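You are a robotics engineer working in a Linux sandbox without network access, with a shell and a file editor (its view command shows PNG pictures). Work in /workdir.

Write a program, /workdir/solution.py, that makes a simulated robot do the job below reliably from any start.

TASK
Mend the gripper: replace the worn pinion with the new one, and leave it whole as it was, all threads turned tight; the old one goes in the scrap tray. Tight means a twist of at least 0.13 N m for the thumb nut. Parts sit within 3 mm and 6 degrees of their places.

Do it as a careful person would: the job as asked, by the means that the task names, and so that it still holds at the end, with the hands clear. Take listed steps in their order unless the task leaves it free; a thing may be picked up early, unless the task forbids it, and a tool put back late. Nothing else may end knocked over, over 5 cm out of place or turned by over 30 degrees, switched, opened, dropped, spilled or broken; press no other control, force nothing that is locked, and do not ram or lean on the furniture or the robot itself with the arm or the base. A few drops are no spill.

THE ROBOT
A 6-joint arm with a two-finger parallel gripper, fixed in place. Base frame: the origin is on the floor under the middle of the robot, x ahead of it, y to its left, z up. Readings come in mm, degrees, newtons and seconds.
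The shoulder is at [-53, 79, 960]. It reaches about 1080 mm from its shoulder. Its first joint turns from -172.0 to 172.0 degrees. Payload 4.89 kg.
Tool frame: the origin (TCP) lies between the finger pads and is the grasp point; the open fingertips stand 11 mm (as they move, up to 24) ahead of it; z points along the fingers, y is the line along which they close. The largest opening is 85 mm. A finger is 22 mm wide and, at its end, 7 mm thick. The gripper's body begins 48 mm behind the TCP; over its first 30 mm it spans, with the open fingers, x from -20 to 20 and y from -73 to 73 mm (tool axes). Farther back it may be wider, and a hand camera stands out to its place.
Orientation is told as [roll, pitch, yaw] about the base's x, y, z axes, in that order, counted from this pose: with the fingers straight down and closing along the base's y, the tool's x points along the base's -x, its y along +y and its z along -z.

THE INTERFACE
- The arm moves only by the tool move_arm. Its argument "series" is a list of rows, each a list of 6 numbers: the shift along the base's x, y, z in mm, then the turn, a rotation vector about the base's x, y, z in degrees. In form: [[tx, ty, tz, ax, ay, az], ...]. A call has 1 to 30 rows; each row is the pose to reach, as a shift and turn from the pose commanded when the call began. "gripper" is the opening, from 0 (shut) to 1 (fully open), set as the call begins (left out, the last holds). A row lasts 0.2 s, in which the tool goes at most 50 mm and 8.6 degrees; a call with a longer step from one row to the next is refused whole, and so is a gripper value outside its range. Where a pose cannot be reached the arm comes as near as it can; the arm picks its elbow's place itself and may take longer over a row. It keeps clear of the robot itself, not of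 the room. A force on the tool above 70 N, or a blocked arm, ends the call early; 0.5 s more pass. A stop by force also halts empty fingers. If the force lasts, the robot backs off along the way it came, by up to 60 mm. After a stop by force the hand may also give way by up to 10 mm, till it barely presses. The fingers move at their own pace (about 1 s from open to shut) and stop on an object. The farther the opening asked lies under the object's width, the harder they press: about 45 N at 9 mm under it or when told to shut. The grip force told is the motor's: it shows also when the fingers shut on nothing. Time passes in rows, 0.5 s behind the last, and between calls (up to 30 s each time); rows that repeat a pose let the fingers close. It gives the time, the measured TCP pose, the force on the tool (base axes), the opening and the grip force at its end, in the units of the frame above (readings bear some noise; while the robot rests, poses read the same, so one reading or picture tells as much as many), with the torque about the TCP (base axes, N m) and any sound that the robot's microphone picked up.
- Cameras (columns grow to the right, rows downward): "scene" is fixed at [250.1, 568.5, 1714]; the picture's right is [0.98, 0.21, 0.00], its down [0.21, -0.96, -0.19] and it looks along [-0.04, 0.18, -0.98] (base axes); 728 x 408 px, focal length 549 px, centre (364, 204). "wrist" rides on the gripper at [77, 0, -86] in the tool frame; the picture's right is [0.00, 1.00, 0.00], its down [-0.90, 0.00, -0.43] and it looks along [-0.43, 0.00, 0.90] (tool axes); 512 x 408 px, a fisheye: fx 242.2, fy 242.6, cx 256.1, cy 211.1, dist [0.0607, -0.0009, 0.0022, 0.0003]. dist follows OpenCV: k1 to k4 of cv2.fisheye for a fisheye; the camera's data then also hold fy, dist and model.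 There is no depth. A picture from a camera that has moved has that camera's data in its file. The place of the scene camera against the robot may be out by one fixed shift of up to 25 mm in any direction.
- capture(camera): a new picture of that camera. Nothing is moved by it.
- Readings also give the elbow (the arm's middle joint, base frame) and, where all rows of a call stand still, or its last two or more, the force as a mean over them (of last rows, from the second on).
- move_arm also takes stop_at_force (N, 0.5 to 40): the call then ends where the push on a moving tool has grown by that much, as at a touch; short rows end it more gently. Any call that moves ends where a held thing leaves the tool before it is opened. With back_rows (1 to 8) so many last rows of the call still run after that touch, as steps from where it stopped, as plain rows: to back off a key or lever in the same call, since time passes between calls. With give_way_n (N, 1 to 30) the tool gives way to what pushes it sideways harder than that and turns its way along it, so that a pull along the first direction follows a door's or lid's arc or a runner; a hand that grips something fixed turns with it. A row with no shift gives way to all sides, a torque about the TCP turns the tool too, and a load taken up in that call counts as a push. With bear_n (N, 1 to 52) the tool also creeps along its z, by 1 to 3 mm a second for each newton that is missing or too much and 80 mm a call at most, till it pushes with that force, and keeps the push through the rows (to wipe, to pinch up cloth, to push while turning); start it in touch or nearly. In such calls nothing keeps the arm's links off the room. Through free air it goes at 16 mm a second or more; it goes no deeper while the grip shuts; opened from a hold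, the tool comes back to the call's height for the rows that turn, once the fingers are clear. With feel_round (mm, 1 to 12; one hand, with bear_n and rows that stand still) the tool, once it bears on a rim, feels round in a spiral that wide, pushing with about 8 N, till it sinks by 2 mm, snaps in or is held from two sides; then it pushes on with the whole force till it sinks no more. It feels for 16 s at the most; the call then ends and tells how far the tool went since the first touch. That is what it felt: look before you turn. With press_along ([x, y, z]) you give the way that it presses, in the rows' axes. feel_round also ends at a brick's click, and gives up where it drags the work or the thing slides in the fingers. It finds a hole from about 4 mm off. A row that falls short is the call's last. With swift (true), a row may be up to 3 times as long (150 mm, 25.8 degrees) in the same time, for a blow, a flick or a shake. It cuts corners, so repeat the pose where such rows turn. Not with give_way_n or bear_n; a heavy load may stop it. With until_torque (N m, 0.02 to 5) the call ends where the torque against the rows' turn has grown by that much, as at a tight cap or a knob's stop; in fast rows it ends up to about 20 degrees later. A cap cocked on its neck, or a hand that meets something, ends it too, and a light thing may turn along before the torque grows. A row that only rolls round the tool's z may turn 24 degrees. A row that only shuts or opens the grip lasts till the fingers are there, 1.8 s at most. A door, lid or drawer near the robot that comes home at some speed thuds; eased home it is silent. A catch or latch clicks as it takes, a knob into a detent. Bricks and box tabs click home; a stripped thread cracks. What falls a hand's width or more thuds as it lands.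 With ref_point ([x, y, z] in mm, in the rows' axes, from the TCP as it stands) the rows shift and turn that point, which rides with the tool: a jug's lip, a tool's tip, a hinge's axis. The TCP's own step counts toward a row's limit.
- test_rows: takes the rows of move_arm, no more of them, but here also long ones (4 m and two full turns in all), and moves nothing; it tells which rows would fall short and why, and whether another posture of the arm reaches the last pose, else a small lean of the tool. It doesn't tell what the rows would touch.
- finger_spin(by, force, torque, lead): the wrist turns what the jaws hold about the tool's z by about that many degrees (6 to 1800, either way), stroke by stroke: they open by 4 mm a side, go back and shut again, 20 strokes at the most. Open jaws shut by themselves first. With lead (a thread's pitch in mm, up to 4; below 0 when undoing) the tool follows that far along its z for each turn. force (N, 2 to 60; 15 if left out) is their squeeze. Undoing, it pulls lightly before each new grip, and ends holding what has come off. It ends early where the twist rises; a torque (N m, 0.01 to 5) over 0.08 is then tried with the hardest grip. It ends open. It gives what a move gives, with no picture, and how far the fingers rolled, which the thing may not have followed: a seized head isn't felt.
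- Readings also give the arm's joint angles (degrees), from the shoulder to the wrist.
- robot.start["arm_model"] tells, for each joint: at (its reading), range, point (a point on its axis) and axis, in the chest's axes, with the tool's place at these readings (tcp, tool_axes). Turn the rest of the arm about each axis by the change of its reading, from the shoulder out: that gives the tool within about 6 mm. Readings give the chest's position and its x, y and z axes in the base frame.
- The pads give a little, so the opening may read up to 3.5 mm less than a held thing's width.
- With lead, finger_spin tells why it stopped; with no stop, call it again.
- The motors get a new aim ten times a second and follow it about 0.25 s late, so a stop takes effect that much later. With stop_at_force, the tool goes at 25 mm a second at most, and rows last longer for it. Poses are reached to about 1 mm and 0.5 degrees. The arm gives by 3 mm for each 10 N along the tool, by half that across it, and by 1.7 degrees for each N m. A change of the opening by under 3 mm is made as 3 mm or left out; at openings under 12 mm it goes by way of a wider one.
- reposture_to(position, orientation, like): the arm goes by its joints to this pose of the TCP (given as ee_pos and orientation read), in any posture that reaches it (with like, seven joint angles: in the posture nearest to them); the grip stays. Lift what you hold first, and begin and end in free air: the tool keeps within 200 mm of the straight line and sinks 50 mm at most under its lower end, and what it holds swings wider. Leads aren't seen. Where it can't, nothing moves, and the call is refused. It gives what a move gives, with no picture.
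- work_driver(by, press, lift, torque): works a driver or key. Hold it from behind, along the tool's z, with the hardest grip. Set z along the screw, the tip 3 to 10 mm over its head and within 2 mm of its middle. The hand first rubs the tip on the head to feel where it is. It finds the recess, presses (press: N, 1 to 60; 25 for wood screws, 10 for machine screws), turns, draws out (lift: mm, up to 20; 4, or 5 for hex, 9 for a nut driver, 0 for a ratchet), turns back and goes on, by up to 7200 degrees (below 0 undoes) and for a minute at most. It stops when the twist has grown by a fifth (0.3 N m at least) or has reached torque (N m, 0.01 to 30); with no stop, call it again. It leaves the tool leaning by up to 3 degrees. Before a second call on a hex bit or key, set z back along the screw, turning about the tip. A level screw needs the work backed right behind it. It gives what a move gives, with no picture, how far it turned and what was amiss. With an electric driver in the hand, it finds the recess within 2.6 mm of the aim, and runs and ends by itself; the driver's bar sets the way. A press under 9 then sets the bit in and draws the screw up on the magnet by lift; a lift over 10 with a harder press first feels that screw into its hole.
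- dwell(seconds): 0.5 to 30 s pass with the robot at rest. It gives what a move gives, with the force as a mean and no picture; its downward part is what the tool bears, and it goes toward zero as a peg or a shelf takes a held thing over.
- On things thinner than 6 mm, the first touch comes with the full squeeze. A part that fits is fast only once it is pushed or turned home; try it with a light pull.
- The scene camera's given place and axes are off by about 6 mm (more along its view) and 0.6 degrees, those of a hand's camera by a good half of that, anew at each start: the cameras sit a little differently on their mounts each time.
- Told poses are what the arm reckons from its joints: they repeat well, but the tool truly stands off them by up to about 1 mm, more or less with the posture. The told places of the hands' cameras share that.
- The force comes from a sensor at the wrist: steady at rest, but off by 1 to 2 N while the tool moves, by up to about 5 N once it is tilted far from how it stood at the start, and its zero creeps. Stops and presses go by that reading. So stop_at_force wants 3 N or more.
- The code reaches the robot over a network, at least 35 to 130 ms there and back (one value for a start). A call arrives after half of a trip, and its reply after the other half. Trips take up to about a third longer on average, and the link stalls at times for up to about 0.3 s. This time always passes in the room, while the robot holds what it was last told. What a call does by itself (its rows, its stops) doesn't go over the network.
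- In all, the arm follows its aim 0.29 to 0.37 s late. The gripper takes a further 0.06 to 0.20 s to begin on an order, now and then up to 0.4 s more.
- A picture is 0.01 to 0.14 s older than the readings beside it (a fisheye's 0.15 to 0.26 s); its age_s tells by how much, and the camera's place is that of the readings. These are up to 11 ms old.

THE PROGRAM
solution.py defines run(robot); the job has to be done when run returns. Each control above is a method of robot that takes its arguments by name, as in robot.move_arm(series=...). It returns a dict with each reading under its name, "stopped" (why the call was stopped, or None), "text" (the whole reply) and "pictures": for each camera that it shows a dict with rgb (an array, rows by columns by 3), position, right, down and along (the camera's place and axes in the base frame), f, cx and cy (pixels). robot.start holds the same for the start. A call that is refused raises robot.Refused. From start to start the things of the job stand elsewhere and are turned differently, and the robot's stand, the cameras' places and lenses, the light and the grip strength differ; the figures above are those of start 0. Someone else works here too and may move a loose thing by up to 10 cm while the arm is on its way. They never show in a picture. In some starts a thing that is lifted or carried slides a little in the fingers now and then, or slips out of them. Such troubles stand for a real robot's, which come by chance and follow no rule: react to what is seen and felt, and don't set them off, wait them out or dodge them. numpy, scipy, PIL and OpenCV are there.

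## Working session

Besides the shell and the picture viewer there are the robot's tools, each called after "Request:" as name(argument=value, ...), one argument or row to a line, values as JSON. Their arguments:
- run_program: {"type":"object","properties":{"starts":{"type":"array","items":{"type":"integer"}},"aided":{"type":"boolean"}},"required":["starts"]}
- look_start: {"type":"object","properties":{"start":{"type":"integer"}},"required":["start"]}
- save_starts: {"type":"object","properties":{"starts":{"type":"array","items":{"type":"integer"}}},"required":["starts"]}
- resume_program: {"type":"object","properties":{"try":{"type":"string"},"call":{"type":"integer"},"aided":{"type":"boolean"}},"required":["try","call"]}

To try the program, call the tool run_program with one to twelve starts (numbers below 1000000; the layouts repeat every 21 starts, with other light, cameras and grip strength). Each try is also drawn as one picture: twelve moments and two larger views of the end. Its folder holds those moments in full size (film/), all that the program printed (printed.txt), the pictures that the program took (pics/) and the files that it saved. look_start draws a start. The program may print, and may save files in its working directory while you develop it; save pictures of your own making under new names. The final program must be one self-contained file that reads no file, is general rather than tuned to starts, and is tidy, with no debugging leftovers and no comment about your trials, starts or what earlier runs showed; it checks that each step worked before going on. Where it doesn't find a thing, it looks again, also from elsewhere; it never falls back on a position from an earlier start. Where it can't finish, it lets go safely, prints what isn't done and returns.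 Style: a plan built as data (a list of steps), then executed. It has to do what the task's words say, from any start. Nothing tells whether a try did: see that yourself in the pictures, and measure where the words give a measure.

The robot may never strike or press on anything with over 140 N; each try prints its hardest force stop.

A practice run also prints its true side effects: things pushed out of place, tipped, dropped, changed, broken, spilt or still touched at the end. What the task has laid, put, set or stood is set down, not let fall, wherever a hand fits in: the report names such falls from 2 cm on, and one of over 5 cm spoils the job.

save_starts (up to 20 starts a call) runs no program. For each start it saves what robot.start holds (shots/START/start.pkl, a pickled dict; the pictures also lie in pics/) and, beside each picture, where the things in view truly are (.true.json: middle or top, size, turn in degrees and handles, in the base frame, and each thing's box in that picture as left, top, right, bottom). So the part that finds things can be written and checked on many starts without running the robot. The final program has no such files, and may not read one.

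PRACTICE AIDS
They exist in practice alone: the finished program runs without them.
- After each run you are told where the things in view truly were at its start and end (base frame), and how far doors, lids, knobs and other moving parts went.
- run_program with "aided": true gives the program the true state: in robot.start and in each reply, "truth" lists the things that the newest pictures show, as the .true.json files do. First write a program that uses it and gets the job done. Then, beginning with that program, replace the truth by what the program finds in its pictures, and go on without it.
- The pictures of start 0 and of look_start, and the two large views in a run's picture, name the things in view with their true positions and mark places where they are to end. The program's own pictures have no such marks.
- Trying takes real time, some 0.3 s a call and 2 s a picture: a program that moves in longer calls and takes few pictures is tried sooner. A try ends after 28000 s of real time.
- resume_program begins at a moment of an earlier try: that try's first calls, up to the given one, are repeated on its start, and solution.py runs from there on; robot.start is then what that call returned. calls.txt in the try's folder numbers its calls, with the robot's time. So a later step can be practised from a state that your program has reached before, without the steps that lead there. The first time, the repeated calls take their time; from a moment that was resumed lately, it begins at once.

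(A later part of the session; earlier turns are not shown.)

```bash
cd /workdir; cat src/f_eyes.py
```

```text
# ---------------------------------------------------------------- looking

class GiveUp(Exception):
    """The job can't be carried on."""


class Looking:
    """Moves the hand about over the bench and finds things with its camera."""

    BENCH_GUESS = 740.0

    def __init__(self, robot):
        self.robot, self.arm, self.bench = robot, Arm(robot), Bench()
        self.parts = self.bench.parts
        self.mount = inv(self.arm.pose()) @ View(robot.start["pictures"]["wrist"]).camera
        self.held = None

    @property
    def heading(self):
        return unframe(self.bench.stand)[5]

    def view(self):
        self.arm.reply = self.robot.dwell(seconds=0.5)
        picture = self.robot.capture(camera="wrist")["pictures"]["wrist"]
        view = View(picture, self.arm.pose(), self.arm.reply["grip_width"])
        view.camera = view.hand @ self.mount
        return view

    def travel(self, goal, opening=None):
        """Goes up, across at a height that clears everything on the way, and down."""
        arm, terrain = self.arm, Terrain(self.bench, self.held)
        if self.held is None:
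            body = cloud(hand_shape(round(max(arm.opening, opening or 0))))
        else:
            body = np.vstack([cloud(hand_shape(round(self.held.kind.width))),
                              carry(self.held.grip, cloud(self.held.shape)) - (0, 0, 12)])
        height = max(arm.aim[2], goal[2])
        start, end = raised(arm.aim, height - arm.aim[2]), raised(goal, height - goal[2])
        room = min(terrain.headroom(carry(frame(*aim), body))
                   for aim in [start] + between(start, end, 12))
        lift = max(0.0, 15 - room)
        if opening is not None and height + lift > arm.aim[2] + 5:
            arm.go(raised(start, lift))
        arm.go(raised(start, lift), raised(end, lift), goal, opening=opening)

    def look(self, point, height, yaw=None):
        """Takes a picture with the fingertips this high over a point, from the handiest side."""
        arm, terrain = self.arm, Terrain(self.bench)
        options = []
        for turn in (0, 30, -30, 60, -60, 90, -90, 135, -135, 180):
            facing = (arm.aim[5] if yaw is None else yaw) + turn
            aim = arm.leaned(arm.aim_for(frame(*point, rz=facing) @ frame(55, 0, height)))
            lift = max(0, 15 - terrain.headroom(carry(frame(*aim), cloud(hand_shape(60)))))
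            if arm.reaches(aim):
                options.append((lift + 0.3 * abs(turn), raised(aim, lift)))
        if not options:
            raise Setback("there is no reaching over the place to be looked at")
        self.travel(min(options, key=lambda option: option[0])[1], 60)
        return self.view()

    def look_from(self, x, y, z, yaw):
        """Takes a picture with the camera at this place in the stand's frame."""
        hand = self.bench.stand @ frame(x, y, z, rz=yaw) @ frame(*-self.mount[:3, 3])
        self.travel(self.arm.aim_for(hand), 85)
        return self.view()

    def stand_in(self, view, near=None):
        """The pose of the whole gripper in this picture, with its y away from the robot, or None."""
        def wanted(point):
            if near is None:
                return 400 < np.linalg.norm((point - self.arm.shoulder)[:2]) < 1050
            return np.linalg.norm(point[:2] - near[:2, 3]) < 160

        level = self.BENCH_GUESS + STAND_HEIGHT if near is None else near[2, 3]
        for z in level + np.array([0, -50, 50]):
            stances = [frame(z=z, rz=yaw) for yaw in range(-90, 90, 12)]
            for cue in (("brass", 22), ("grey", 56)):
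                for score, pose in view.search(WHOLE, [cue], stances, wanted)[:1]:
                    pose, agreement = fit_pose([view], WHOLE, pose, (20, 20, 30, 0, 0, 8),
                                               reaches=(6, 5, 4, 3, 2, 2))
                    if score > 0.45 and agreement > 0.6:
                        away = pose[:3, 1] @ (pose[:3, 3] - self.arm.shoulder) > 0
                        return pose @ frame(rz=0 if away else 180)
        return None

    def discover(self):
        """Finds the gripper roughly: by the scene camera, else by sweeping the hand's camera."""
        arm = self.arm
        for swing in (None, 60, 20, 100, -20, 140):
            guess = None
            if swing is not None:
                post = frame(*arm.shoulder, rz=swing) @ frame(540, 0, 150)
                arm.go(raised(arm.aim, max(0, post[2, 3] - arm.aim[2])), arm.aim_for(post), opening=85)
                guess = self.stand_in(self.view())
            if guess is None:
                guess = self.stand_in(View(self.robot.capture(camera="scene")["pictures"]["scene"]))
            if guess is not None:
                self.bench.set_stand(guess)
                view = self.look_from(0, -150, 335, 90)
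                pose = self.stand_in(view, guess)
                if pose is not None:
                    self.bench.set_stand(pose)
                    return view
        raise GiveUp("the gripper was not found")

    def calibrate(self, views):
        """Fits the gripper's pose and the camera's true seat on the hand to pictures from all round."""
        stand, mount = self.bench.stand, self.mount

        def seated(x):
            return frame(x[0], x[1]) @ mount @ frame(0, 0, 0, *x[2:5])

        def arrange(x):
            pose = stand @ frame(*x[5:8], rz=x[8])
            return [(view, view.hand @ seated(x), WHOLE, pose, ()) for view in views]

        x, agreement = fit_edges(arrange, (3, 3, 0.5, 0.5, 0.5, 6, 6, 6, 2), (10, 8, 6, 4, 3, 2, 2))
        if agreement < 0.6:
            raise Setback("the pictures of the gripper don't agree")
        self.mount = seated(x)
        self.bench.set_stand(stand @ frame(*x[5:8], rz=x[8]))

    def touch_knob(self):
        """Takes the true height of the stand, and so of the camera, from a touch on the cover's knob."""
        arm = self.arm
        aim = arm.aim_for(self.bench.stand @ frame(z=KNOB_TOP + tip_reach(0)))
        self.travel(raised(aim, 65), 0)
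        arm.settle(raised(aim, 45))
        if not arm.feel(raised(aim, -18), 4, gently=36):
            raise Setback("the cover's knob was not felt")
        error = frame(z=arm.where()[2] + 0.5 - aim[2])
        arm.go(raised(arm.aim, 60))
        self.mount = error @ self.mount
        self.bench.set_stand(error @ self.bench.stand)

    def overviews(self):
        for place in ((-220, -150, 305, 90), (0, -170, 320, 90), (220, -150, 305, 90),
                      (60, 0, 240, 130), (-60, 0, 240, 50)):
            yield self.look_from(*place)

    def survey(self):
        views = [self.discover(), self.look_from(-220, -150, 305, 90), self.look_from(200, -150, 305, 90)]
        views += [self.look_from(x, y, 220, yaw)
                  for x, y, yaw in ((40, -10, 180), (0, -50, 90), (-40, -10, 0), (0, 15, -45))]
        self.calibrate(views)
        self.touch_knob()
        for view in views:
            view.camera = view.hand @ self.mount
        self.bench.chart(views)
        for name in ("tray", "new pinion"):
            part = self.parts[name]
            part.pose = self.bench.stand
            if not any(self.spot(part, view, 520) for view in views):
                self.find(part)
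        self.bench.chart(views)
        cover = self.parts["cover"]
        cover.spot = next(iter(self.bench.parking(cover, cover.pose)), None)

    def refine(self, part, views, pose):
        """The pose of a part that rests on something level, from its edges."""
        turn = 8 if part.kind.period > 90 else 0
        others = self.bench.things(part)
        pose, agreement = fit_pose(views, part.shape, pose, (3, 3, 0, 0, 0, turn), others, (4, 3, 2, 2))
        if part.kind.period == TOOTH_PITCH:
            pose = pose @ frame(rz=tooth_phase(views[-1], pose)[0])
        return pose, agreement

    def spot(self, part, view, radius):
        """Searches one picture for a part within a radius of its last place, and notes its pose."""
        bench, period = self.bench, part.kind.period

        def wanted(point):
            return (np.linalg.norm(point[:2] - part.pose[:2, 3]) < radius and bench.under(bench.board, point)
                    and (part.name == "tray" or bench.under(bench.clutter, point) < 130))

        yaws = np.arange(0, period, 12) if period > 90 else [0]
        stances = [frame(z=bench.top, rz=yaw) for yaw in yaws]
        for score, pose in view.search(part.shape, part.kind.cues, stances, wanted, bench.things(part))[:1]:
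            if score > part.kind.likeness:
                middle = carry(pose, part.shape.middle)
                rise = 0 if part.name == "tray" else bench.floor_at(middle) - bench.top
                pose = frame(*view.on_level(view.pixels(middle), middle[2] + rise) - middle) @ pose
                turned = unframe(pose)[5] - unframe(part.pose)[5]
                pose = pose @ frame(rz=wrap(turned, period) - turned)
                part.pose, part.state = self.refine(part, [view], pose)[0], "loose"
                return True
        return False

    def still_there(self, part, view):
        """Checks a loose part against a picture, and brings its pose up to date."""
        score, pose = view.likeness(part.shape, part.pose, view.labels(self.bench.things(part)), 6)
        pose, agreement = self.refine(part, [view], pose)
        if score < part.kind.likeness or agreement < 0.4:
            return False
        part.pose = pose
        return True

    def review(self, view):
        """Notices loose parts that are no longer where they were."""
        for part in self.parts.values():
            if part.state == "loose":
                others = self.bench.things(part) + ([(self.held.shape, view.hand @ self.held.grip)]
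                                                    if self.held else [])
                pixels = view.pixels(carry(part.pose, part.shape.corners))
                if not view.inside(pixels, 4).all():
                    continue
                in_sight = view.clear(others)[view.paint(part.shape, part.pose) > 0].mean() > 0.8
                if in_sight and view.likeness(part.shape, part.pose, view.labels(others), 4)[0] < part.kind.likeness - 0.13:
                    part.state = "lost"
                    self.spot(part, view, 150)

    def find(self, part):
        """Looks for a part round its last place, then all over the bench."""
        part.state = "lost"
        place = (*part.pose[:2, 3], self.bench.top)
        for height, yaw in ((170, None), (230, self.heading + 90), (200, self.heading)):
            if self.spot(part, self.look(place, height, yaw), 260):
                return
        if not any(self.spot(part, view, 800) for view in self.overviews()):
            raise GiveUp(f"the {part.name} was not found")
```

```bash
cd /workdir; cat src/g_hands.py src/h_job.py
```

```text
# ---------------------------------------------------------------- handling

class Handling(Looking):
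    """Picks parts up, sets them down and brings them into their seats."""

    SEARCH = [(0.0, 0.0)] + [(radius * np.cos(angle), radius * np.sin(angle))
                             for radius, count in ((0.7, 6), (1.4, 10), (2.1, 14))
                             for angle in np.arange(count) * 2 * np.pi / count]

    def hand_aim(self, part, pose):
        """Where the hand has to be for the held part to be at this pose."""
        return self.arm.aim_for(pose @ inv(part.grip))

    def facing(self, part, pose, yaw):
        """The pose turned by whole periods of the part, to bring the hand nearest to a yaw."""
        miss = wrap(yaw - self.hand_aim(part, pose)[5])
        return pose @ frame(rz=miss - wrap(miss, part.kind.period))

    def plan_grasp(self, part, yaw):
        """The hand's pose against a loose part: clear of its neighbours, and leaned only if need be."""
        arm, kind = self.arm, part.kind
        terrain = Terrain(self.bench, part, part.pose[2, 3])
        body, tip = cloud(hand_shape(round(part.opening))), tip_reach(kind.width)
        options = []
        for lean in (0, 6, -6, 11, -11, 16, -16, 22, -22, 30, -30):
            for rank, turn in enumerate(kind.turns):
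                tips = max(kind.grasp - tip, min(kind.grasp - tip, 10) + 11 * np.sin(np.radians(abs(lean))))
                hold = frame(z=tips, rz=turn) @ frame(ry=lean) @ frame(z=tip)
                aim = arm.aim_for(part.pose @ hold)
                if arm.reaches(aim) and arm.posture(raised(aim, 20))[0] <= arm.STRETCH:
                    clearance = terrain.clearance(carry(frame(*aim), body))
                    cost = (-max(clearance, -10) * 2 - 6 * min(clearance, 4) + (25 + abs(lean) if lean else 0)
                            + (15 * rank if kind.period == 360 else 0.02 * abs(aim[5] - yaw)))
                    options.append((cost, hold))
        if not options:
            raise GiveUp(f"the {part.name} is out of reach")
        return min(options, key=lambda option: option[0])[1]

    def seize(self, part, aim, above):
        """Comes straight down on a part from this height and shuts the jaws on it."""
        arm = self.arm
        arm.settle(raised(aim, above), part.opening)
        if arm.feel(aim, 7, gently=2) and arm.where()[2] > aim[2] + 1.5:
            raise Setback("the hand met something on its way down")
        arm.grip(part.kind.width)
        grip = unframe(inv(arm.pose()) @ part.pose)
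        grip[1] = 0
        if part.kind.period > 90:
            grip[5] -= wrap(grip[5], 90)
        part.grip, part.state, self.held = frame(*grip), "held", part

    def pick_up(self, part, yaw):
        """Takes a loose part from wherever it now is."""
        arm = self.arm
        for _ in range(5):
            for other in self.parts.values():
                if other.state == "lost":
                    self.find(other)
            hold = self.plan_grasp(part, yaw)
            self.travel(raised(arm.aim_for(part.pose @ hold), 65), part.opening + 8)
            view = self.view()
            if not self.still_there(part, view):
                part.state = "lost"
                self.spot(part, view, 150)
                continue
            self.review(view)
            aim = arm.aim_for(part.pose @ self.plan_grasp(part, arm.aim[5]))
            if np.abs(raised(aim, 65) - arm.aim).max() < 16:
                arm.go(raised(aim, 65))
                self.seize(part, aim, 22 if part.kind.grasp > 30 or part.kind.period < 90 else 48)
                self.inspect(part, just_taken=True)
                return
        raise Setback("it would not stay put to be picked up")

    def inspect(self, part, just_taken=False):
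        """Measures how the part sits in the jaws."""
        view = self.view()
        own = view.from_hand()
        spreads = (1, 0.3, 0.2, 0, 0.5, 0) if just_taken else (0.25, 0.2, 2, 0, 1, 0)
        grip, agreement = fit_pose([own], part.shape, part.grip, spreads)
        if just_taken:
            part.agreement = agreement
        if part.kind.period == TOOTH_PITCH:
            turn, plainness = tooth_phase(own, grip)
            grip = grip @ frame(rz=turn if plainness > 0.3 else 0)
        part.grip = grip
        return view

    def set_down(self, part, places):
        """Lowers the held part onto the first of the places that the hand can get at, and lets go."""
        arm = self.arm
        terrain, body = Terrain(self.bench, part, places[0][2, 3]), cloud(hand_shape(round(part.opening)))
        best = (-np.inf, None)
        for place in places:
            aim = self.hand_aim(part, place)
            if arm.reaches(aim):
                clearance = terrain.clearance(carry(frame(*aim), body))
                best = max(best, (clearance, place), key=lambda option: option[0])
                if clearance >= 14:
                    break
        place = best[1]
        if place is None:
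            raise GiveUp(f"there is no place within reach for the {part.name}")
        self.travel(raised(self.hand_aim(part, place), 28))
        self.inspect(part)
        aim = self.hand_aim(part, place)
        arm.settle(raised(aim, 26))
        if not arm.feel(raised(aim, -5), 4, gently=10) or arm.where()[2] > aim[2] + 5:
            raise Setback("it did not come down on the place that was meant")
        self.let_go(part, "loose")
        arm.go(raised(arm.aim, 65))
        if not self.still_there(part, self.view()):
            part.state = "lost"

    def let_go(self, part, state):
        part.pose, part.state, self.held = self.arm.pose() @ part.grip, state, None
        self.arm.set_jaws(part.opening)

    def park(self, part):
        """Sets the held part down on a free piece of the bench."""
        self.set_down(part, self.bench.parking(part, self.arm.pose() @ part.grip))

    def insert(self, part, seat, play):
        """Feels the held part into its seat till it is no more than play short of home."""
        arm, above = self.arm, part.kind.entry + 4
        self.travel(raised(self.hand_aim(part, seat), part.kind.entry + 24))
        self.inspect(part)
        for offset in self.SEARCH:
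            aim = self.hand_aim(part, seat @ frame(*offset))
            arm.settle(raised(aim, above))
            arm.feel(raised(aim, -3), 5, gently=above + 3)
            short = arm.where()[2] - aim[2]
            if short < play:
                return short
            above = short + 2.5
            arm.go(raised(arm.aim, 2.5))
        raise Setback("it did not find its seat")


# ---------------------------------------------------------------- the steps

class Job(Handling):
    """The steps of the plan. Each can be run again after a setback."""

    STROKE = 160.0
    TIGHT = 0.28

    def measure_seat(self, part, height, turns):
        """Takes a mounted part's place from two opposite sides, which cancels the camera's error."""
        views = []
        for turn in turns:
            self.travel(self.arm.aim_for(part.seat @ frame(z=height, rz=turn)), part.opening + 12)
            views.append(self.view())
        pose, agreement = fit_pose(views, part.shape, part.seat, (1, 1, 0, 0, 0, 0), reaches=(3, 2, 2))
        if agreement < 0.4 or apart(pose, part.seat) > 3:
            raise Setback("it is not to be seen in its seat")
        part.pose = part.seat = pose
        self.review(views[-1])

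    def take_out(self, part, turn):
        """Grips a mounted part and draws it straight out of its seat."""
        arm = self.arm
        aim = arm.aim_for(part.seat @ frame(z=part.kind.grasp, rz=turn))
        self.travel(raised(aim, 65), part.opening)
        self.review(self.view())
        self.seize(part, aim, 45 if part.kind.period == 360 else 20)
        self.inspect(part, just_taken=True)
        arm.go(raised(arm.aim, part.kind.entry + 6), step=5)

    def remove(self, part):
        """Pulls a finger off its post, or lifts the cover off, and lays it aside."""
        if part.state == "mounted":
            self.take_out(part, part.kind.turns[0])
        if part.state == "held":
            self.park(part)

    def stroke_ends(self, part):
        """The aims on a nut with the wrist wound fully clockwise and fully anticlockwise."""
        aim = self.arm.aim_for(part.seat @ frame(z=part.kind.grasp))
        aim[5] += self.arm.posture(aim)[1]
        return aim - (0, 0, 0, 0, 0, self.STROKE), aim + (0, 0, 0, 0, 0, self.STROKE)

    def unscrew(self, part):
        """Turns a thumb nut off its stud, stroke by stroke, and lays it aside."""
        arm, rise = self.arm, self.STROKE / 180
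        if part.state == "mounted":
            self.measure_seat(part, 75, (180, 0))
            start, end = self.stroke_ends(part)
            arm.go(raised(start, 75))
            for stroke in range(14):
                height = min(stroke * rise, 6.0)
                part.pose = part.seat @ frame(z=height)
                if stroke:
                    arm.go(raised(start, height))
                self.seize(part, raised(start, height), 0 if stroke else 18)
                part.state, self.held = "mounted", None
                arm.go(raised(end, height + rise))
                if stroke >= 5:
                    arm.go(raised(arm.aim, 3.5), step=1.5)
                    if arm.where()[2] > arm.aim[2] - 1.0:
                        break
                    arm.go(raised(end, height + rise))
                arm.set_jaws(part.opening - 3)
            else:
                raise Setback("it did not come off its stud")
            part.state, self.held = "held", part
            arm.go(raised(arm.aim, 12))
            self.inspect(part)
        if part.state == "held":
            self.park(part)

    def scrap(self, part):
        """Takes the worn pinion off its pin and sets it down in the tray."""
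        tray = self.parts["tray"]
        if part.state != "held":
            if tray.state != "loose" or not self.still_there(tray, self.look(tray.pose[:3, 3], 190)):
                self.find(tray)
            if part.state == "mounted":
                self.measure_seat(part, 90, (180, 0))
                self.parts["new pinion"].seat = part.seat
                self.take_out(part, 0)
            else:
                self.pick_up(part, self.arm.aim[5])
        yaw = unframe(self.arm.pose() @ part.grip)[5] - unframe(tray.pose)[5]
        spots = sorted((np.hypot(x, y) + abs(turn) / 4, x, y, turn) for x in range(-36, 37, 12)
                       for y in range(-24, 25, 12) for turn in range(-150, 181, 30))
        self.set_down(part, [tray.pose @ frame(x, y, TRAY_FLOOR, rz=yaw + turn) for _, x, y, turn in spots])

    def fetch(self, part, yaw):
        """Gets a part into the jaws, upright, setting it down and gripping it anew if need be."""
        for _ in range(4):
            if part.state != "held":
                self.pick_up(part, yaw)
            if tilt_of(part.grip) < 3 and abs(part.grip[2, 3] + part.kind.grasp) < 4:
                return
            self.park(part)
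        raise Setback("it could not be gripped upright")

    def put_in(self, part):
        """Lowers the new pinion onto its pin, or the cover onto its studs."""
        self.fetch(part, self.heading)
        seat = part.seat if part.kind.period > 90 else self.facing(part, part.seat, self.heading)
        self.insert(part, seat, 1.8)
        self.let_go(part, "mounted")
        self.arm.go(raised(self.arm.aim, 60))

    def screw_on(self, part):
        """Starts a thumb nut on its stud, runs it down and tightens it."""
        arm, sink = self.arm, self.STROKE / 180
        end, start = self.stroke_ends(part)
        if part.state != "mounted":
            self.fetch(part, start[5])
            seat = self.facing(part, part.seat, start[5])
            short = self.insert(part, seat, 7.5)
            turns = np.arange(1, 17) * 2 * self.STROKE / 16
            aims = [self.hand_aim(part, seat @ frame(z=short - 1.2 - turn / 360, rz=-turn)) for turn in turns]
            arm.follow(aims)
            self.let_go(part, "mounted")
        for stroke in range(10):
            height = max(4.5 - stroke * sink, 1.5)
            arm.go(raised(arm.aim, start[2] + height - arm.aim[2]))
            arm.settle(raised(start, height), part.opening - 3)
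            arm.grip(part.kind.width)
            aims = between(arm.aim, raised(end, height - sink - 0.4))
            snug = not arm.follow(aims, until_torque=0.08)
            arm.set_jaws(part.opening - 3)
            if snug and self.tighten(part, raised(start, 1.0)):
                arm.go(raised(arm.aim, 60))
                return
        raise Setback("it did not get tight")

    def tighten(self, part, start):
        """Twists a snug nut on in small steps till the wrist feels the torque that is wanted."""
        arm = self.arm
        for regrip in range(3):
            yaw = arm.aim[5] if regrip == 0 and arm.aim[5] > start[5] - 230 else start[5] - 17 * regrip
            arm.settle(np.r_[start[:5], yaw])
            zero = arm.twist()
            arm.grip(part.kind.width)
            torque = 0.0
            for _ in range(16):
                arm.follow([arm.aim - (0, 0, 0, 0, 0, 8 if torque < 0.12 else 4)])
                torque = arm.reply["moment"][2] - zero
                if torque > self.TIGHT - 0.04:
                    torque = arm.twist() - zero
                    if torque > self.TIGHT - 0.04:
                        break
                if arm.posture(arm.aim)[1] > self.STROKE:
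                    break
            arm.set_jaws(part.opening - 3)
            if torque > self.TIGHT - 0.04:
                return True
        return False

    def click_on(self, part):
        """Pushes a finger onto its post till it clicks, and tries it with a light pull."""
        arm = self.arm
        self.fetch(part, self.heading)
        self.insert(part, part.seat, 4.5)
        arm.feel(raised(arm.aim, -12), 20, gently=12)
        home = arm.where()
        arm.go(raised(arm.aim, 2.5), step=1)
        arm.go(home)
        self.let_go(part, "mounted")
        arm.go(raised(arm.aim, 70))

    def check(self):
        self.look_from(0, -120, 300, 90)

    def recover(self, setback):
        """Brings the hand back into free air after a setback."""
        arm, part = self.arm, self.held
        if part is not None and isinstance(setback, Slipped):
            part.pose, part.state, part.fell, self.held = arm.pose() @ part.grip, "lost", True, None
        if self.held is None:
            arm.set_jaws(max(arm.reply["grip_width"] + 10, 30))
        arm.go(raised(arm.aim, 40), step=15)

    def perform(self, action, name=None):
        """Runs a step, again after each setback."""
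        for _ in range(7):
            try:
                return getattr(self, action)(*([self.parts[name]] if name else []))
            except Setback as setback:
                print(f"{action} {name or ''}: {setback}; trying again")
                self.recover(setback)
        raise GiveUp("too many setbacks")


PLAN = [
    ("survey",),
    ("remove", "left finger"),
    ("remove", "right finger"),
    ("unscrew", "left nut"),
    ("unscrew", "right nut"),
    ("remove", "cover"),
    ("scrap", "worn pinion"),
    ("put_in", "new pinion"),
    ("put_in", "cover"),
    ("screw_on", "left nut"),
    ("screw_on", "right nut"),
    ("click_on", "left finger"),
    ("click_on", "right finger"),
    ("check",),
]


def run(robot):
    job = Job(robot)
    for number, step in enumerate(PLAN):
        try:
            job.perform(*step)
        except GiveUp as trouble:
            print(f"Stopped: {trouble}. Not done:", "; ".join(" ".join(s) for s in PLAN[number:]))
            return
    print("The gripper is mended.")
```

```bash
cd /workdir; cat devwrap.py; echo -------; cat dev.py; echo -------; cat t2.py; echo ------; cat ed.py lg.sh mkres.py vp.py; ls runs | tail -30
```

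```text
# ======== development wrapper (not part of the final program)
import pickle as _pk, traceback as _tb, time as _tm
np.set_printoptions(precision=2,suppress=True,linewidth=220)
_STD=('clock','ee_pos','orientation','force:','moment','grip_width','gripper_force','joint','elbow','chest','pictures','mean force','truth')
class _Spy:
    def __init__(s,r): s.r=r; s.start=r.start; s.Refused=r.Refused; s.f=open('log.txt','w'); s.n=0; s.clock=0; s.truth=r.start.get('truth'); s.job=None; s.last=r.start; s.k=0
    def log(s,*a): print(f'{s.clock:6.1f}',*a,file=s.f,flush=True)
    def __getattr__(s,name):
        def call(**kw):
            r=getattr(s.r,name)(**kw); s.k+=1; s.clock=r.get('clock',s.clock)
            if r.get('truth'): s.truth=r['truth']
            if name=='capture':
                s.n+=1; j=s.job
                _pk.dump(dict(pic=r['pictures'][kw['camera']],truth=r.get('truth'),pos=s.last['ee_pos'],ori=s.last['orientation'],w=s.last['grip_width'],mount=j.mount,stand=j.bench.stand,
                  parts={n:(p.state,p.pose,p.grip,p.seat) for n,p in j.parts.items()}),open(f'{s.n:03d}.pkl','wb')); s.log(f'    pic {s.n:03d}')
            elif 'ee_pos' in r:
                s.last=r
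                if name!='dwell':
                    ex=' | '.join(x[:70] for x in r['text'].split('\n') if not x.startswith(_STD))
                    o={k:(round(v*85) if k=='gripper' else v) for k,v in kw.items() if k!='series'}
                    s.log(f'      #{s.k} n{len(kw.get("series",[]))}',o,r['ee_pos'],r['orientation'],'F',r.get('mean force',r['force']),'Mz',r['moment'][2],'w',r['grip_width'],ex)
            return r
        return call
def _true(spy,part,pose):
    nm={'cover':'gear cover','tray':'scrap tray'}.get(part.name,'gripper finger' if 'finger' in part.name else 'thumb nut' if 'nut' in part.name else part.name)
    c=carry(pose,part.shape.middle); ts=[t for t in spy.truth or [] if t['name']==nm]
    if not ts: return ''
    P=lambda t:np.array(t.get('centre',t.get('top')))
    t=min(ts,key=lambda t:np.linalg.norm(P(t)-c))
    return f"err {c-P(t)} dyaw {wrap(unframe(pose)[5]-t['yaw'],part.kind.period):.1f} true {P(t)} y{t['yaw']} t{t.get('tilt')}"
def _trace(cls,name):
    f=getattr(cls,name)
    def g(self,*a,**k):
        spy=self.robot; part=a[0] if a and isinstance(a[0],Part) else None
        if name=='perform': spy.log('== STEP',a)
        try: r=f(self,*a,**k)
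        except Exception as e:
            spy.log('  !!',name,part and part.name,repr(e)); raise
        ex=''
        if part is not None and part.pose is not None:
            pose=self.arm.pose()@part.grip if part.state=='held' else part.pose
            ex=f'{part.name} {part.state} {unframe(part.grip if part.state=="held" else pose)} '+_true(spy,part,pose)
        if name in('calibrate','touch_knob'): ex=f'stand {unframe(self.bench.stand)} mount {self.mount[:3,3]}'
        if name!='perform': spy.log('  >',name,r if isinstance(r,(bool,float,np.floating,np.bool_)) else '',ex)
        return r
    setattr(cls,name,g)
for _n in 'perform calibrate touch_knob spot still_there find seize inspect let_go insert measure_seat tighten'.split():
    if hasattr(Job,_n): _trace(Job,_n)
_fit=fit_pose
def fit_pose(views,shape,pose,spreads,*a,**k):
    r=_fit(views,shape,pose,spreads,*a,**k); _SPY.log('    fit',unframe(r[0])-unframe(pose),'agree %.2f'%r[1]); return r
_init=Job.__init__
def _newinit(self,robot): _init(self,robot); robot.job=self
Job.__init__=_newinit
_run=run
def run(robot):
    global _SPY
    _SPY=_Spy(robot)
    try: _run(_SPY)
    except Exception: print(_tb.format_exc()[-900:]); _SPY.log(_tb.format_exc())
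    print('clock',_SPY.clock)
-------
import sys,os,pickle,json,glob,time
for _f in sorted(glob.glob('/workdir/src/*.py')):
    if os.path.basename(_f)[0] in os.environ.get('PARTS','abcdefghijk'): exec(compile(open(_f).read(),_f,'exec'))
np.set_printoptions(precision=2,suppress=True,linewidth=200)
DOWN=np.diag([-1.,1.,-1.,1.])
def toolpose(pos,ori):
    T=frame(*pos); T[:3,:3]=Rotation.from_euler('xyz',ori,degrees=True).as_matrix(); return T
def loadv(f):
    d=pickle.load(open(f,'rb')); v=View(d['pic'],toolpose(d['pos'],d['ori'])); v.truth=d.get('truth'); v.w=d['w']; v.blockers=[(hand_shape(round(v.w),False),v.hand)]; v.mount=inv(v.hand)@v.camera; return v
def thing(v,name): return [t for t in v.truth if t['name']==name]
def overlay(v,items,scale=4,box=None,g=.7,pad=25):
    im=(255*(v.rgb/255)**g).astype(np.uint8)[...,::-1]; im=cv2.resize(im,None,fx=scale,fy=scale,interpolation=cv2.INTER_CUBIC); al=[]
    for shape,pose in items:
        s=shape.outline(carry(inv(pose),v.camera[:3,3])); px=v.pixels(carry(pose,shape.edges[s,0])); al.append(px)
        for p in px: cv2.circle(im,tuple(np.round((p+.5)*scale-.5).astype(int)),1,(0,255,0),-1)
    if box is not None:
        c=np.vstack(al); c=(c.min(0)+c.max(0))/2
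        im=cv2.getRectSubPix(im,(box[0]*scale,box[1]*scale),tuple(float(x) for x in np.round(c*scale)))
    return im
def montage(ims,cols,f='tmp/v.png'):
    ims=list(ims)
    while len(ims)%cols: ims.append(ims[0]*0)
    cv2.imwrite(f,np.vstack([np.hstack(ims[j:j+cols]) for j in range(0,len(ims),cols)]))
def calib(d,pat='/00[1-7]*.pkl'):
    vs=[loadv(f) for f in sorted(glob.glob(d+pat))]
    c=thing(vs[3],'gear cover')[0]; S=frame(*c['centre'][:2],815,rz=c['yaw']); M=vs[0].mount
    def arr(x): return [(v,v.hand@frame(*x[:3])@M@frame(0,0,0,*x[3:6]),WHOLE,S@frame(*x[6:]),[]) for v in vs]
    x,q=fit_edges(arr,[3,3,5,.5,.5,.5,5,5,0,0,0,2],(8,6,4,3,2,2))
    return frame(*x[:3])@M@frame(0,0,0,*x[3:6]),S@frame(*x[6:])
def tpose(t,h=None):
    c=np.array(t['centre'],float); return frame(c[0],c[1],t['foot_top_z'][0],rz=t['yaw'])

PAL=np.array([(255,0,255),(120,180,220),(30,30,30),(170,170,170),(0,220,255),(0,140,0),(0,110,255),(0,0,180),(220,60,0)],np.uint8)
def scene(i):
    pc=pickle.load(open(f'shots/{i}/start.pkl','rb'))['pictures']['scene']; v=View(pc); v.truth=json.load(open(f'shots/{i}/pics/000_scene.true.json'))['things']; return v
-------
exec(open('dev.py').read())
def restore(run,n):
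    f=f'runs/{run}/{n:03d}.pkl'; d=pickle.load(open(f,'rb')); v=loadv(f); v.camera=v.hand@d['mount']
    j=Job.__new__(Job); j.bench=Bench(); j.parts=j.bench.parts; j.bench.stand=d['stand']; j.mount=d['mount']; j.held=None
    for k,(st,pose,grip,seat) in d['parts'].items():
        p=j.parts[k]; p.state,p.pose,p.grip,p.seat=st,pose,grip,seat
        if st=='held': j.held=p
    return j,v
if __name__=='__main__':
  for s in range(4):
    for n in (37,38,39,40,41,42):
        j,v=restore(f'017_start{s}',n); p=j.parts['worn pinion']
        sc=v.likeness(p.shape,p.pose,v.labels(j.bench.things(p)),6)[0]
        r=v.search(p.shape,p.kind.cues,[frame(z=740)],lambda q:True,j.bench.things(p))
        print(s,n,round(sc,2),[(round(a,2),int(apart(b,p.pose))) for a,b in r])
------
def sub(f,a,b,n=1):
    f='/workdir/src/'+f if not f.startswith('/') and '/' not in f and f[1]=='_' else f
    s=open(f).read(); assert s.count(a)>=1,(f,a); assert n==0 or s.count(a)==1,('many',f,a); open(f,'w').write(s.replace(a,b))
#!/bin/bash
# lg.sh run from-pattern nlines
awk -v pat="$2" '$0~pat{p=1} p' runs/$1/log.txt | sed -e "s/stopped in row \([0-9]*\): the force on the tool changed by as much as was ask/TOUCH r\1/" -e "s/{'gripper': /{g/" -e "s/'stop_at_force': /f/" -e 's/  */ /g' -e 's/, / /g' | cut -c1-190 | head -${3:-60}
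import sys,pickle,base64,zlib,subprocess
# mkres.py pklfile extra.py : embeds STATE
d=pickle.load(open(sys.argv[1],'rb')); d.pop('pic',None); d.pop('truth',None)
s='\nimport base64 as _b,zlib as _z\nSTATE=_pk.loads(_z.decompress(_b.b64decode(%r)))\n'%base64.b64encode(zlib.compress(pickle.dumps(d))).decode()
open('tmp/res.py','w').write(s+''.join(open(f).read() for f in sys.argv[2:]))
subprocess.run(['./mk.sh','tmp/res.py'])
import sys,cv2,numpy as np,pickle
# vp.py scale cols dir names... [crop via env]
import os
sc,cols,d=float(sys.argv[1]),int(sys.argv[2]),sys.argv[3]
ims=[pickle.load(open(f'{d}/{n}.pkl','rb'))['pic']['rgb'][...,::-1] for n in sys.argv[4:]]
if 'CROP' in os.environ:
    x0,y0,x1,y1=map(int,os.environ['CROP'].split(',')); ims=[i[y0:y1,x0:x1] for i in ims]
g=float(os.environ.get('G',1))
ims=[(255*(i/255.)**g).astype(np.uint8) for i in ims]
ims=[cv2.resize(i,None,fx=sc,fy=sc,interpolation=cv2.INTER_CUBIC if sc>1 else cv2.INTER_AREA) for i in ims]
while len(ims)%cols: ims.append(ims[0]*0)
cv2.imwrite('tmp/v.png',np.vstack([np.hstack(ims[j:j+cols]) for j in range(0,len(ims),cols)]))
014_start14
014_start15
014_start16
014_start17
014_start4
014_start5
014_start6
014_start7
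014_start9
015_start0
015_start1
015_start2
015_start3
016_start0
016_start2
017_start0
017_start1
017_start2
017_start3
018_start0
018_start1
018_start2
018_start3
018_start4
018_start5
018_start6
018_start7
018_start8
018_start9
019_start0
```

View /workdir/start0/pics/000_scene.png

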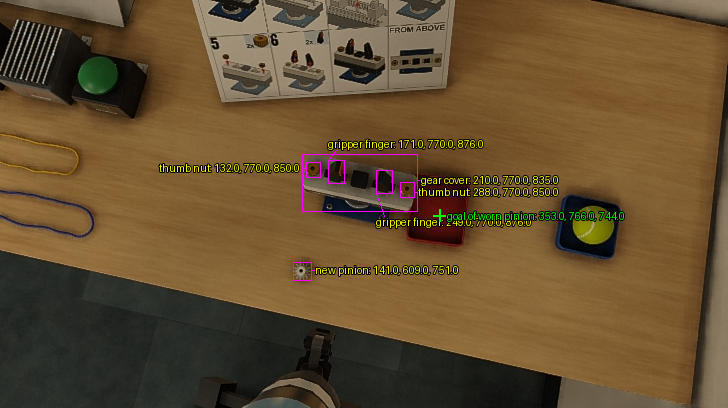

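```bash
cd /workdir; ./lg.sh 018_start1 "STEP..'unscrew" 75 | cut -c1-170 | tail -62
```

```text
 130.0 > seize left nut held [ 0.64 0. -26.63 -0. -0.1 83.3 ] err [-0.73 0.01 0.69] dyaw 0.1 true [132. 870. 850.] y0.0 t0
 134.0 #79 n16 {} [131.8 870.2 870.4] [0.0 0.3 -123.2] F [0.1 -0.5 0.2] Mz -0.02 w 21.6 
 135.2 #80 n1 {g31} [131.9 870.2 870.4] [0.0 0.3 -123.2] F [-0.48 -0.11 0.36] Mz 0.0 w 31.6 
 139.2 #81 n16 {} [131.7 870.7 870.1] [-0.1 0.3 -83.4] F [-0.6 -0.2 0.2] Mz 0.01 w 31.6 
 140.6 #82 n1 {g34} [131.8 870.8 870.6] [-0.1 0.3 -83.4] F [-0.49 0.02 0.29] Mz 0.0 w 34.4 
 141.8 #83 n2 {f7} [131.8 870.8 870.6] [-0.1 0.3 -83.4] F [-0.8 0.5 0.3] Mz 0.0 w 34.4 
 143.1 #84 n1 {g0} [131.5 870.8 869.7] [-0.1 0.3 -83.4] F [-1.05 0.06 0.39] Mz 0.0 w 22.1 
 143.1 > seize left nut held [ 0.89 0. -25.64 0.1 -0.3 83.5 ] err [-0.46 0.05 0.58] dyaw 0.1 true [132. 870. 851.] y-40.0 t0
 146.9 #85 n16 {} [132.0 870.6 870.5] [0.0 0.4 -123.1] F [1.8 1.6 0.2] Mz -0.01 w 22.1 
 148.3 #86 n1 {g31} [131.1 870.2 870.8] [0.0 0.4 -123.5] F [0.25 0.69 -0.08] Mz 0.0 w 30.8 
 152.2 #87 n16 {} [131.6 870.3 870.9] [-0.1 0.1 -83.8] F [-0.2 -0.2 0.3] Mz 0.01 w 30.8 
 153.6 #88 n1 {g34} [131.6 870.3 870.9] [-0.1 0.1 -83.1] F [-0.42 -0.11 0.29] Mz 0.0 w 33.6 
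 154.7 #89 n2 {f7} [131.6 870.3 870.9] [-0.1 0.1 -83.1] F [-0.5 -0.1 0.5] Mz 0.0 w 33.6 
 156.0 #90 n1 {g0} [131.4 870.3 870.9] [-0.1 0.1 -83.1] F [-0.51 -0.08 0.43] Mz 0.01 w 22.1 
 156.0 > seize left nut held [ 0.31 0. -25.95 0.1 -0.1 83.2 ] err [-0.61 0.03 0.47] dyaw 0.1 true [132. 870. 852.] y-80.0 t0
 159.9 #91 n16 {} [131.5 870.1 871.4] [-0.1 0.4 -123.3] F [-0.6 -1.3 0.1] Mz 0.01 w 22.1 
 161.2 #92 n1 {g31} [131.5 870.1 871.4] [-0.1 0.4 -123.4] F [-0.49 -0.33 0.21] Mz 0.01 w 30.8 
 165.1 #93 n16 {} [131.4 869.8 871.0] [0.0 0.1 -83.7] F [-0.2 0.3 -0.2] Mz 0.01 w 30.8 
 166.5 #94 n1 {g34} [131.0 870.2 871.9] [0.1 0.2 -83.2] F [-0.54 -0.06 0.45] Mz 0.01 w 33.6 
 167.6 #95 n2 {f7} [131.0 870.2 871.9] [0.1 0.2 -83.2] F [-0.7 -0.1 0.5] Mz 0.01 w 33.6 
 169.1 #96 n1 {g0} [131.4 870.3 872.0] [0.1 0.2 -83.2] F [-0.24 -0.01 0.43] Mz 0.0 w 21.6 
 169.1 > seize left nut held [ 0.36 0. -26.16 -0.1 -0.2 83.3 ] err [-0.52 0.04 0.36] dyaw 0.1 true [132. 870. 853.] y-120.0 t0
 173.0 #97 n16 {} [131.7 870.4 872.9] [0.1 0.2 -123.3] F [0.4 -0.3 0.5] Mz -0.01 w 21.6 
 174.3 #98 n1 {g31} [131.7 870.4 872.9] [0.1 0.2 -123.3] F [-0.1 -0.03 0.37] Mz 0.0 w 31.6 
 178.2 #99 n16 {} [131.2 870.0 872.8] [0.0 0.1 -83.4] F [-0.1 0.1 0.6] Mz -0.01 w 31.6 
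 179.1 #100 n1 {g34} [131.1 870.1 872.4] [0.1 0.1 -83.3] F [-0.24 0.2 0.31] Mz -0.01 w 34.4 
 180.2 #101 n2 {f7} [131.1 870.1 872.4] [0.1 0.1 -83.3] F [-0.2 0.3 0.3] Mz 0.0 w 34.4 
 181.7 #102 n1 {g0} [131.4 870.2 872.5] [0.1 0.1 -83.4] F [0.26 0.28 0.49] Mz -0.03 w 21.1 
 181.7 > seize left nut held [ 0.21 0. -25.77 -0.1 -0.1 83.5 ] err [-0.54 0.04 0.25] dyaw 0.1 true [132. 870. 854.] y-160.0 t0
 185.6 #103 n16 {} [131.4 870.0 873.5] [0.1 0.1 -123.2] F [-0.7 0.3 0.6] Mz -0.03 w 21.1 
 186.8 #104 n1 {g31} [131.4 869.9 873.5] [0.1 0.1 -123.2] F [-0.36 -0.01 0.31] Mz -0.01 w 31.2 
 190.8 #105 n16 {} [131.5 869.9 873.1] [-0.1 0.1 -83.5] F [-0.2 0.3 0.0] Mz 0.01 w 31.2 
 192.3 #106 n1 {g34} [131.6 870.2 873.9] [-0.1 0.1 -83.5] F [-0.29 0.34 -0.07] Mz 0.0 w 34.0 
 193.4 #107 n2 {f7} [131.6 870.2 873.9] [-0.1 0.1 -83.5] F [-0.6 0.6 -0.2] Mz 0.0 w 34.0 
 194.9 #108 n1 {g0} [131.3 870.2 873.9] [-0.1 0.1 -83.5] F [-0.74 0.21 0.0] Mz 0.01 w 20.4 
 194.9 > seize left nut held [ 0.23 0. -26.29 0.1 -0.1 83.6 ] err [-0.73 0.01 1.14] dyaw 0.1 true [132. 870. 854.] y164.0 t0
 198.8 #109 n16 {} [131.6 870.1 874.9] [-0.1 0.3 -123.1] F [-0.1 0.0 0.4] Mz -0.02 w 20.4 
 200.1 #110 n3 {} [131.6 870.1 874.9] [-0.1 0.2 -123.2] F [-0.2 -0.2 -7.3] Mz 0.01 w 20.4 
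 200.9 #111 n1 {} [131.6 870.1 874.9] [-0.1 0.3 -123.2] F [-0.7 -1.0 -0.1] Mz 0.03 w 20.4 
 202.0 #112 n1 {g31} [131.6 870.1 875.0] [-0.1 0.3 -123.2] F [-0.37 -0.09 -0.1] Mz 0.0 w 31.2 
 205.9 #113 n16 {} [131.6 870.2 874.7] [-0.2 0.1 -83.5] F [-0.1 0.7 0.5] Mz 0.02 w 31.2 
 207.4 #114 n1 {g34} [131.6 870.2 874.6] [-0.2 0.1 -83.3] F [-0.28 0.29 0.27] Mz 0.0 w 34.4 
 208.6 #115 n2 {f7} [131.6 870.2 874.6] [-0.2 0.1 -83.3] F [-0.3 0.1 0.2] Mz 0.0 w 34.4 
 210.2 #116 n1 {g0} [131.5 870.2 874.7] [-0.2 0.1 -83.3] F [-0.57 0.28 0.37] Mz 0.03 w 20.8 
 210.2 > seize left nut held [ 0.2 0. -26.2 0.2 -0.1 83.4] err [-0.57 0.03 1.03] dyaw 0.1 true [132. 870. 855.] y124.0 t0
 214.1 #117 n16 {} [131.2 869.9 875.4] [0.1 0.3 -123.4] F [-0.2 0.4 0.5] Mz 0.0 w 20.4 
 215.4 #118 n3 {} [131.4 869.7 879.0] [0.1 0.3 -123.6] F [-0.5 0.5 0.1] Mz -0.01 w 20.4 
 216.3 #119 n1 {} [131.4 869.9 890.9] [0.1 0.3 -123.6] F [0.0 0.1 -0.3] Mz 0.0 w 20.4 
 217.3 pic 019
 217.3 fit [ 0.01 -0.04 0.37 0. -0.19 0. ] agree 0.62
 217.3 > inspect left nut held [ 0.21 -0.04 -25.83 0.2 -0.29 83.4 ] err [-0.67 -0.15 0.59] dyaw -0.2 true [132. 870. 872.] y81.0 t0
 220.6 #122 n9 {} [-50.1 799.0 794.5] [-0.4 0.6 -123.6] F [-0.4 0.0 0.4] Mz 0.01 w 20.4 
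 221.7 pic 020
 221.7 fit [ 0.01 -0.04 0.09 0. -0.14 0. ] agree 0.58
 221.7 > inspect left nut held [ 0.22 -0.09 -25.74 0.2 -0.43 83.4 ] err [-0.2 0.23 0.88] dyaw -0.2 true [-50. 799. 775.] y81.0 t0
 222.7 #125 n1 {} [-50.5 799.0 791.8] [-0.4 0.5 -123.6] F [0.0 0.0 0.5] Mz 0.01 w 20.4 
 225.7 #126 n14 {f4} [-50.3 799.3 766.6] [-0.3 0.5 -123.6] F [-0.8 0.8 1.2] Mz 0.02 w 20.4 TOUCH r12
 227.0 #127 n1 {g34} [-50.4 799.3 766.6] [-0.4 0.5 -123.6] F [-0.38 0.42 0.73] Mz 0.02 w 34.4 
 227.0 > let_go left nut loose [-50.48 799.42 740.86 0.11 0.04 -40.2 ] err [-0.48 0.41 1.38] dyaw -0.2 true [-50. 799. 747.] y81.0 t0
 228.1 #128 n2 {} [-50.4 799.0 831.5] [-0.4 0.5 -123.6] F [-0.3 0.4 0.1] Mz 0.01 w 34.4 
 229.2 pic 021
 229.2 fit [-0.02 -0.42 0. 0. 0. 0. ] agree 0.91
```

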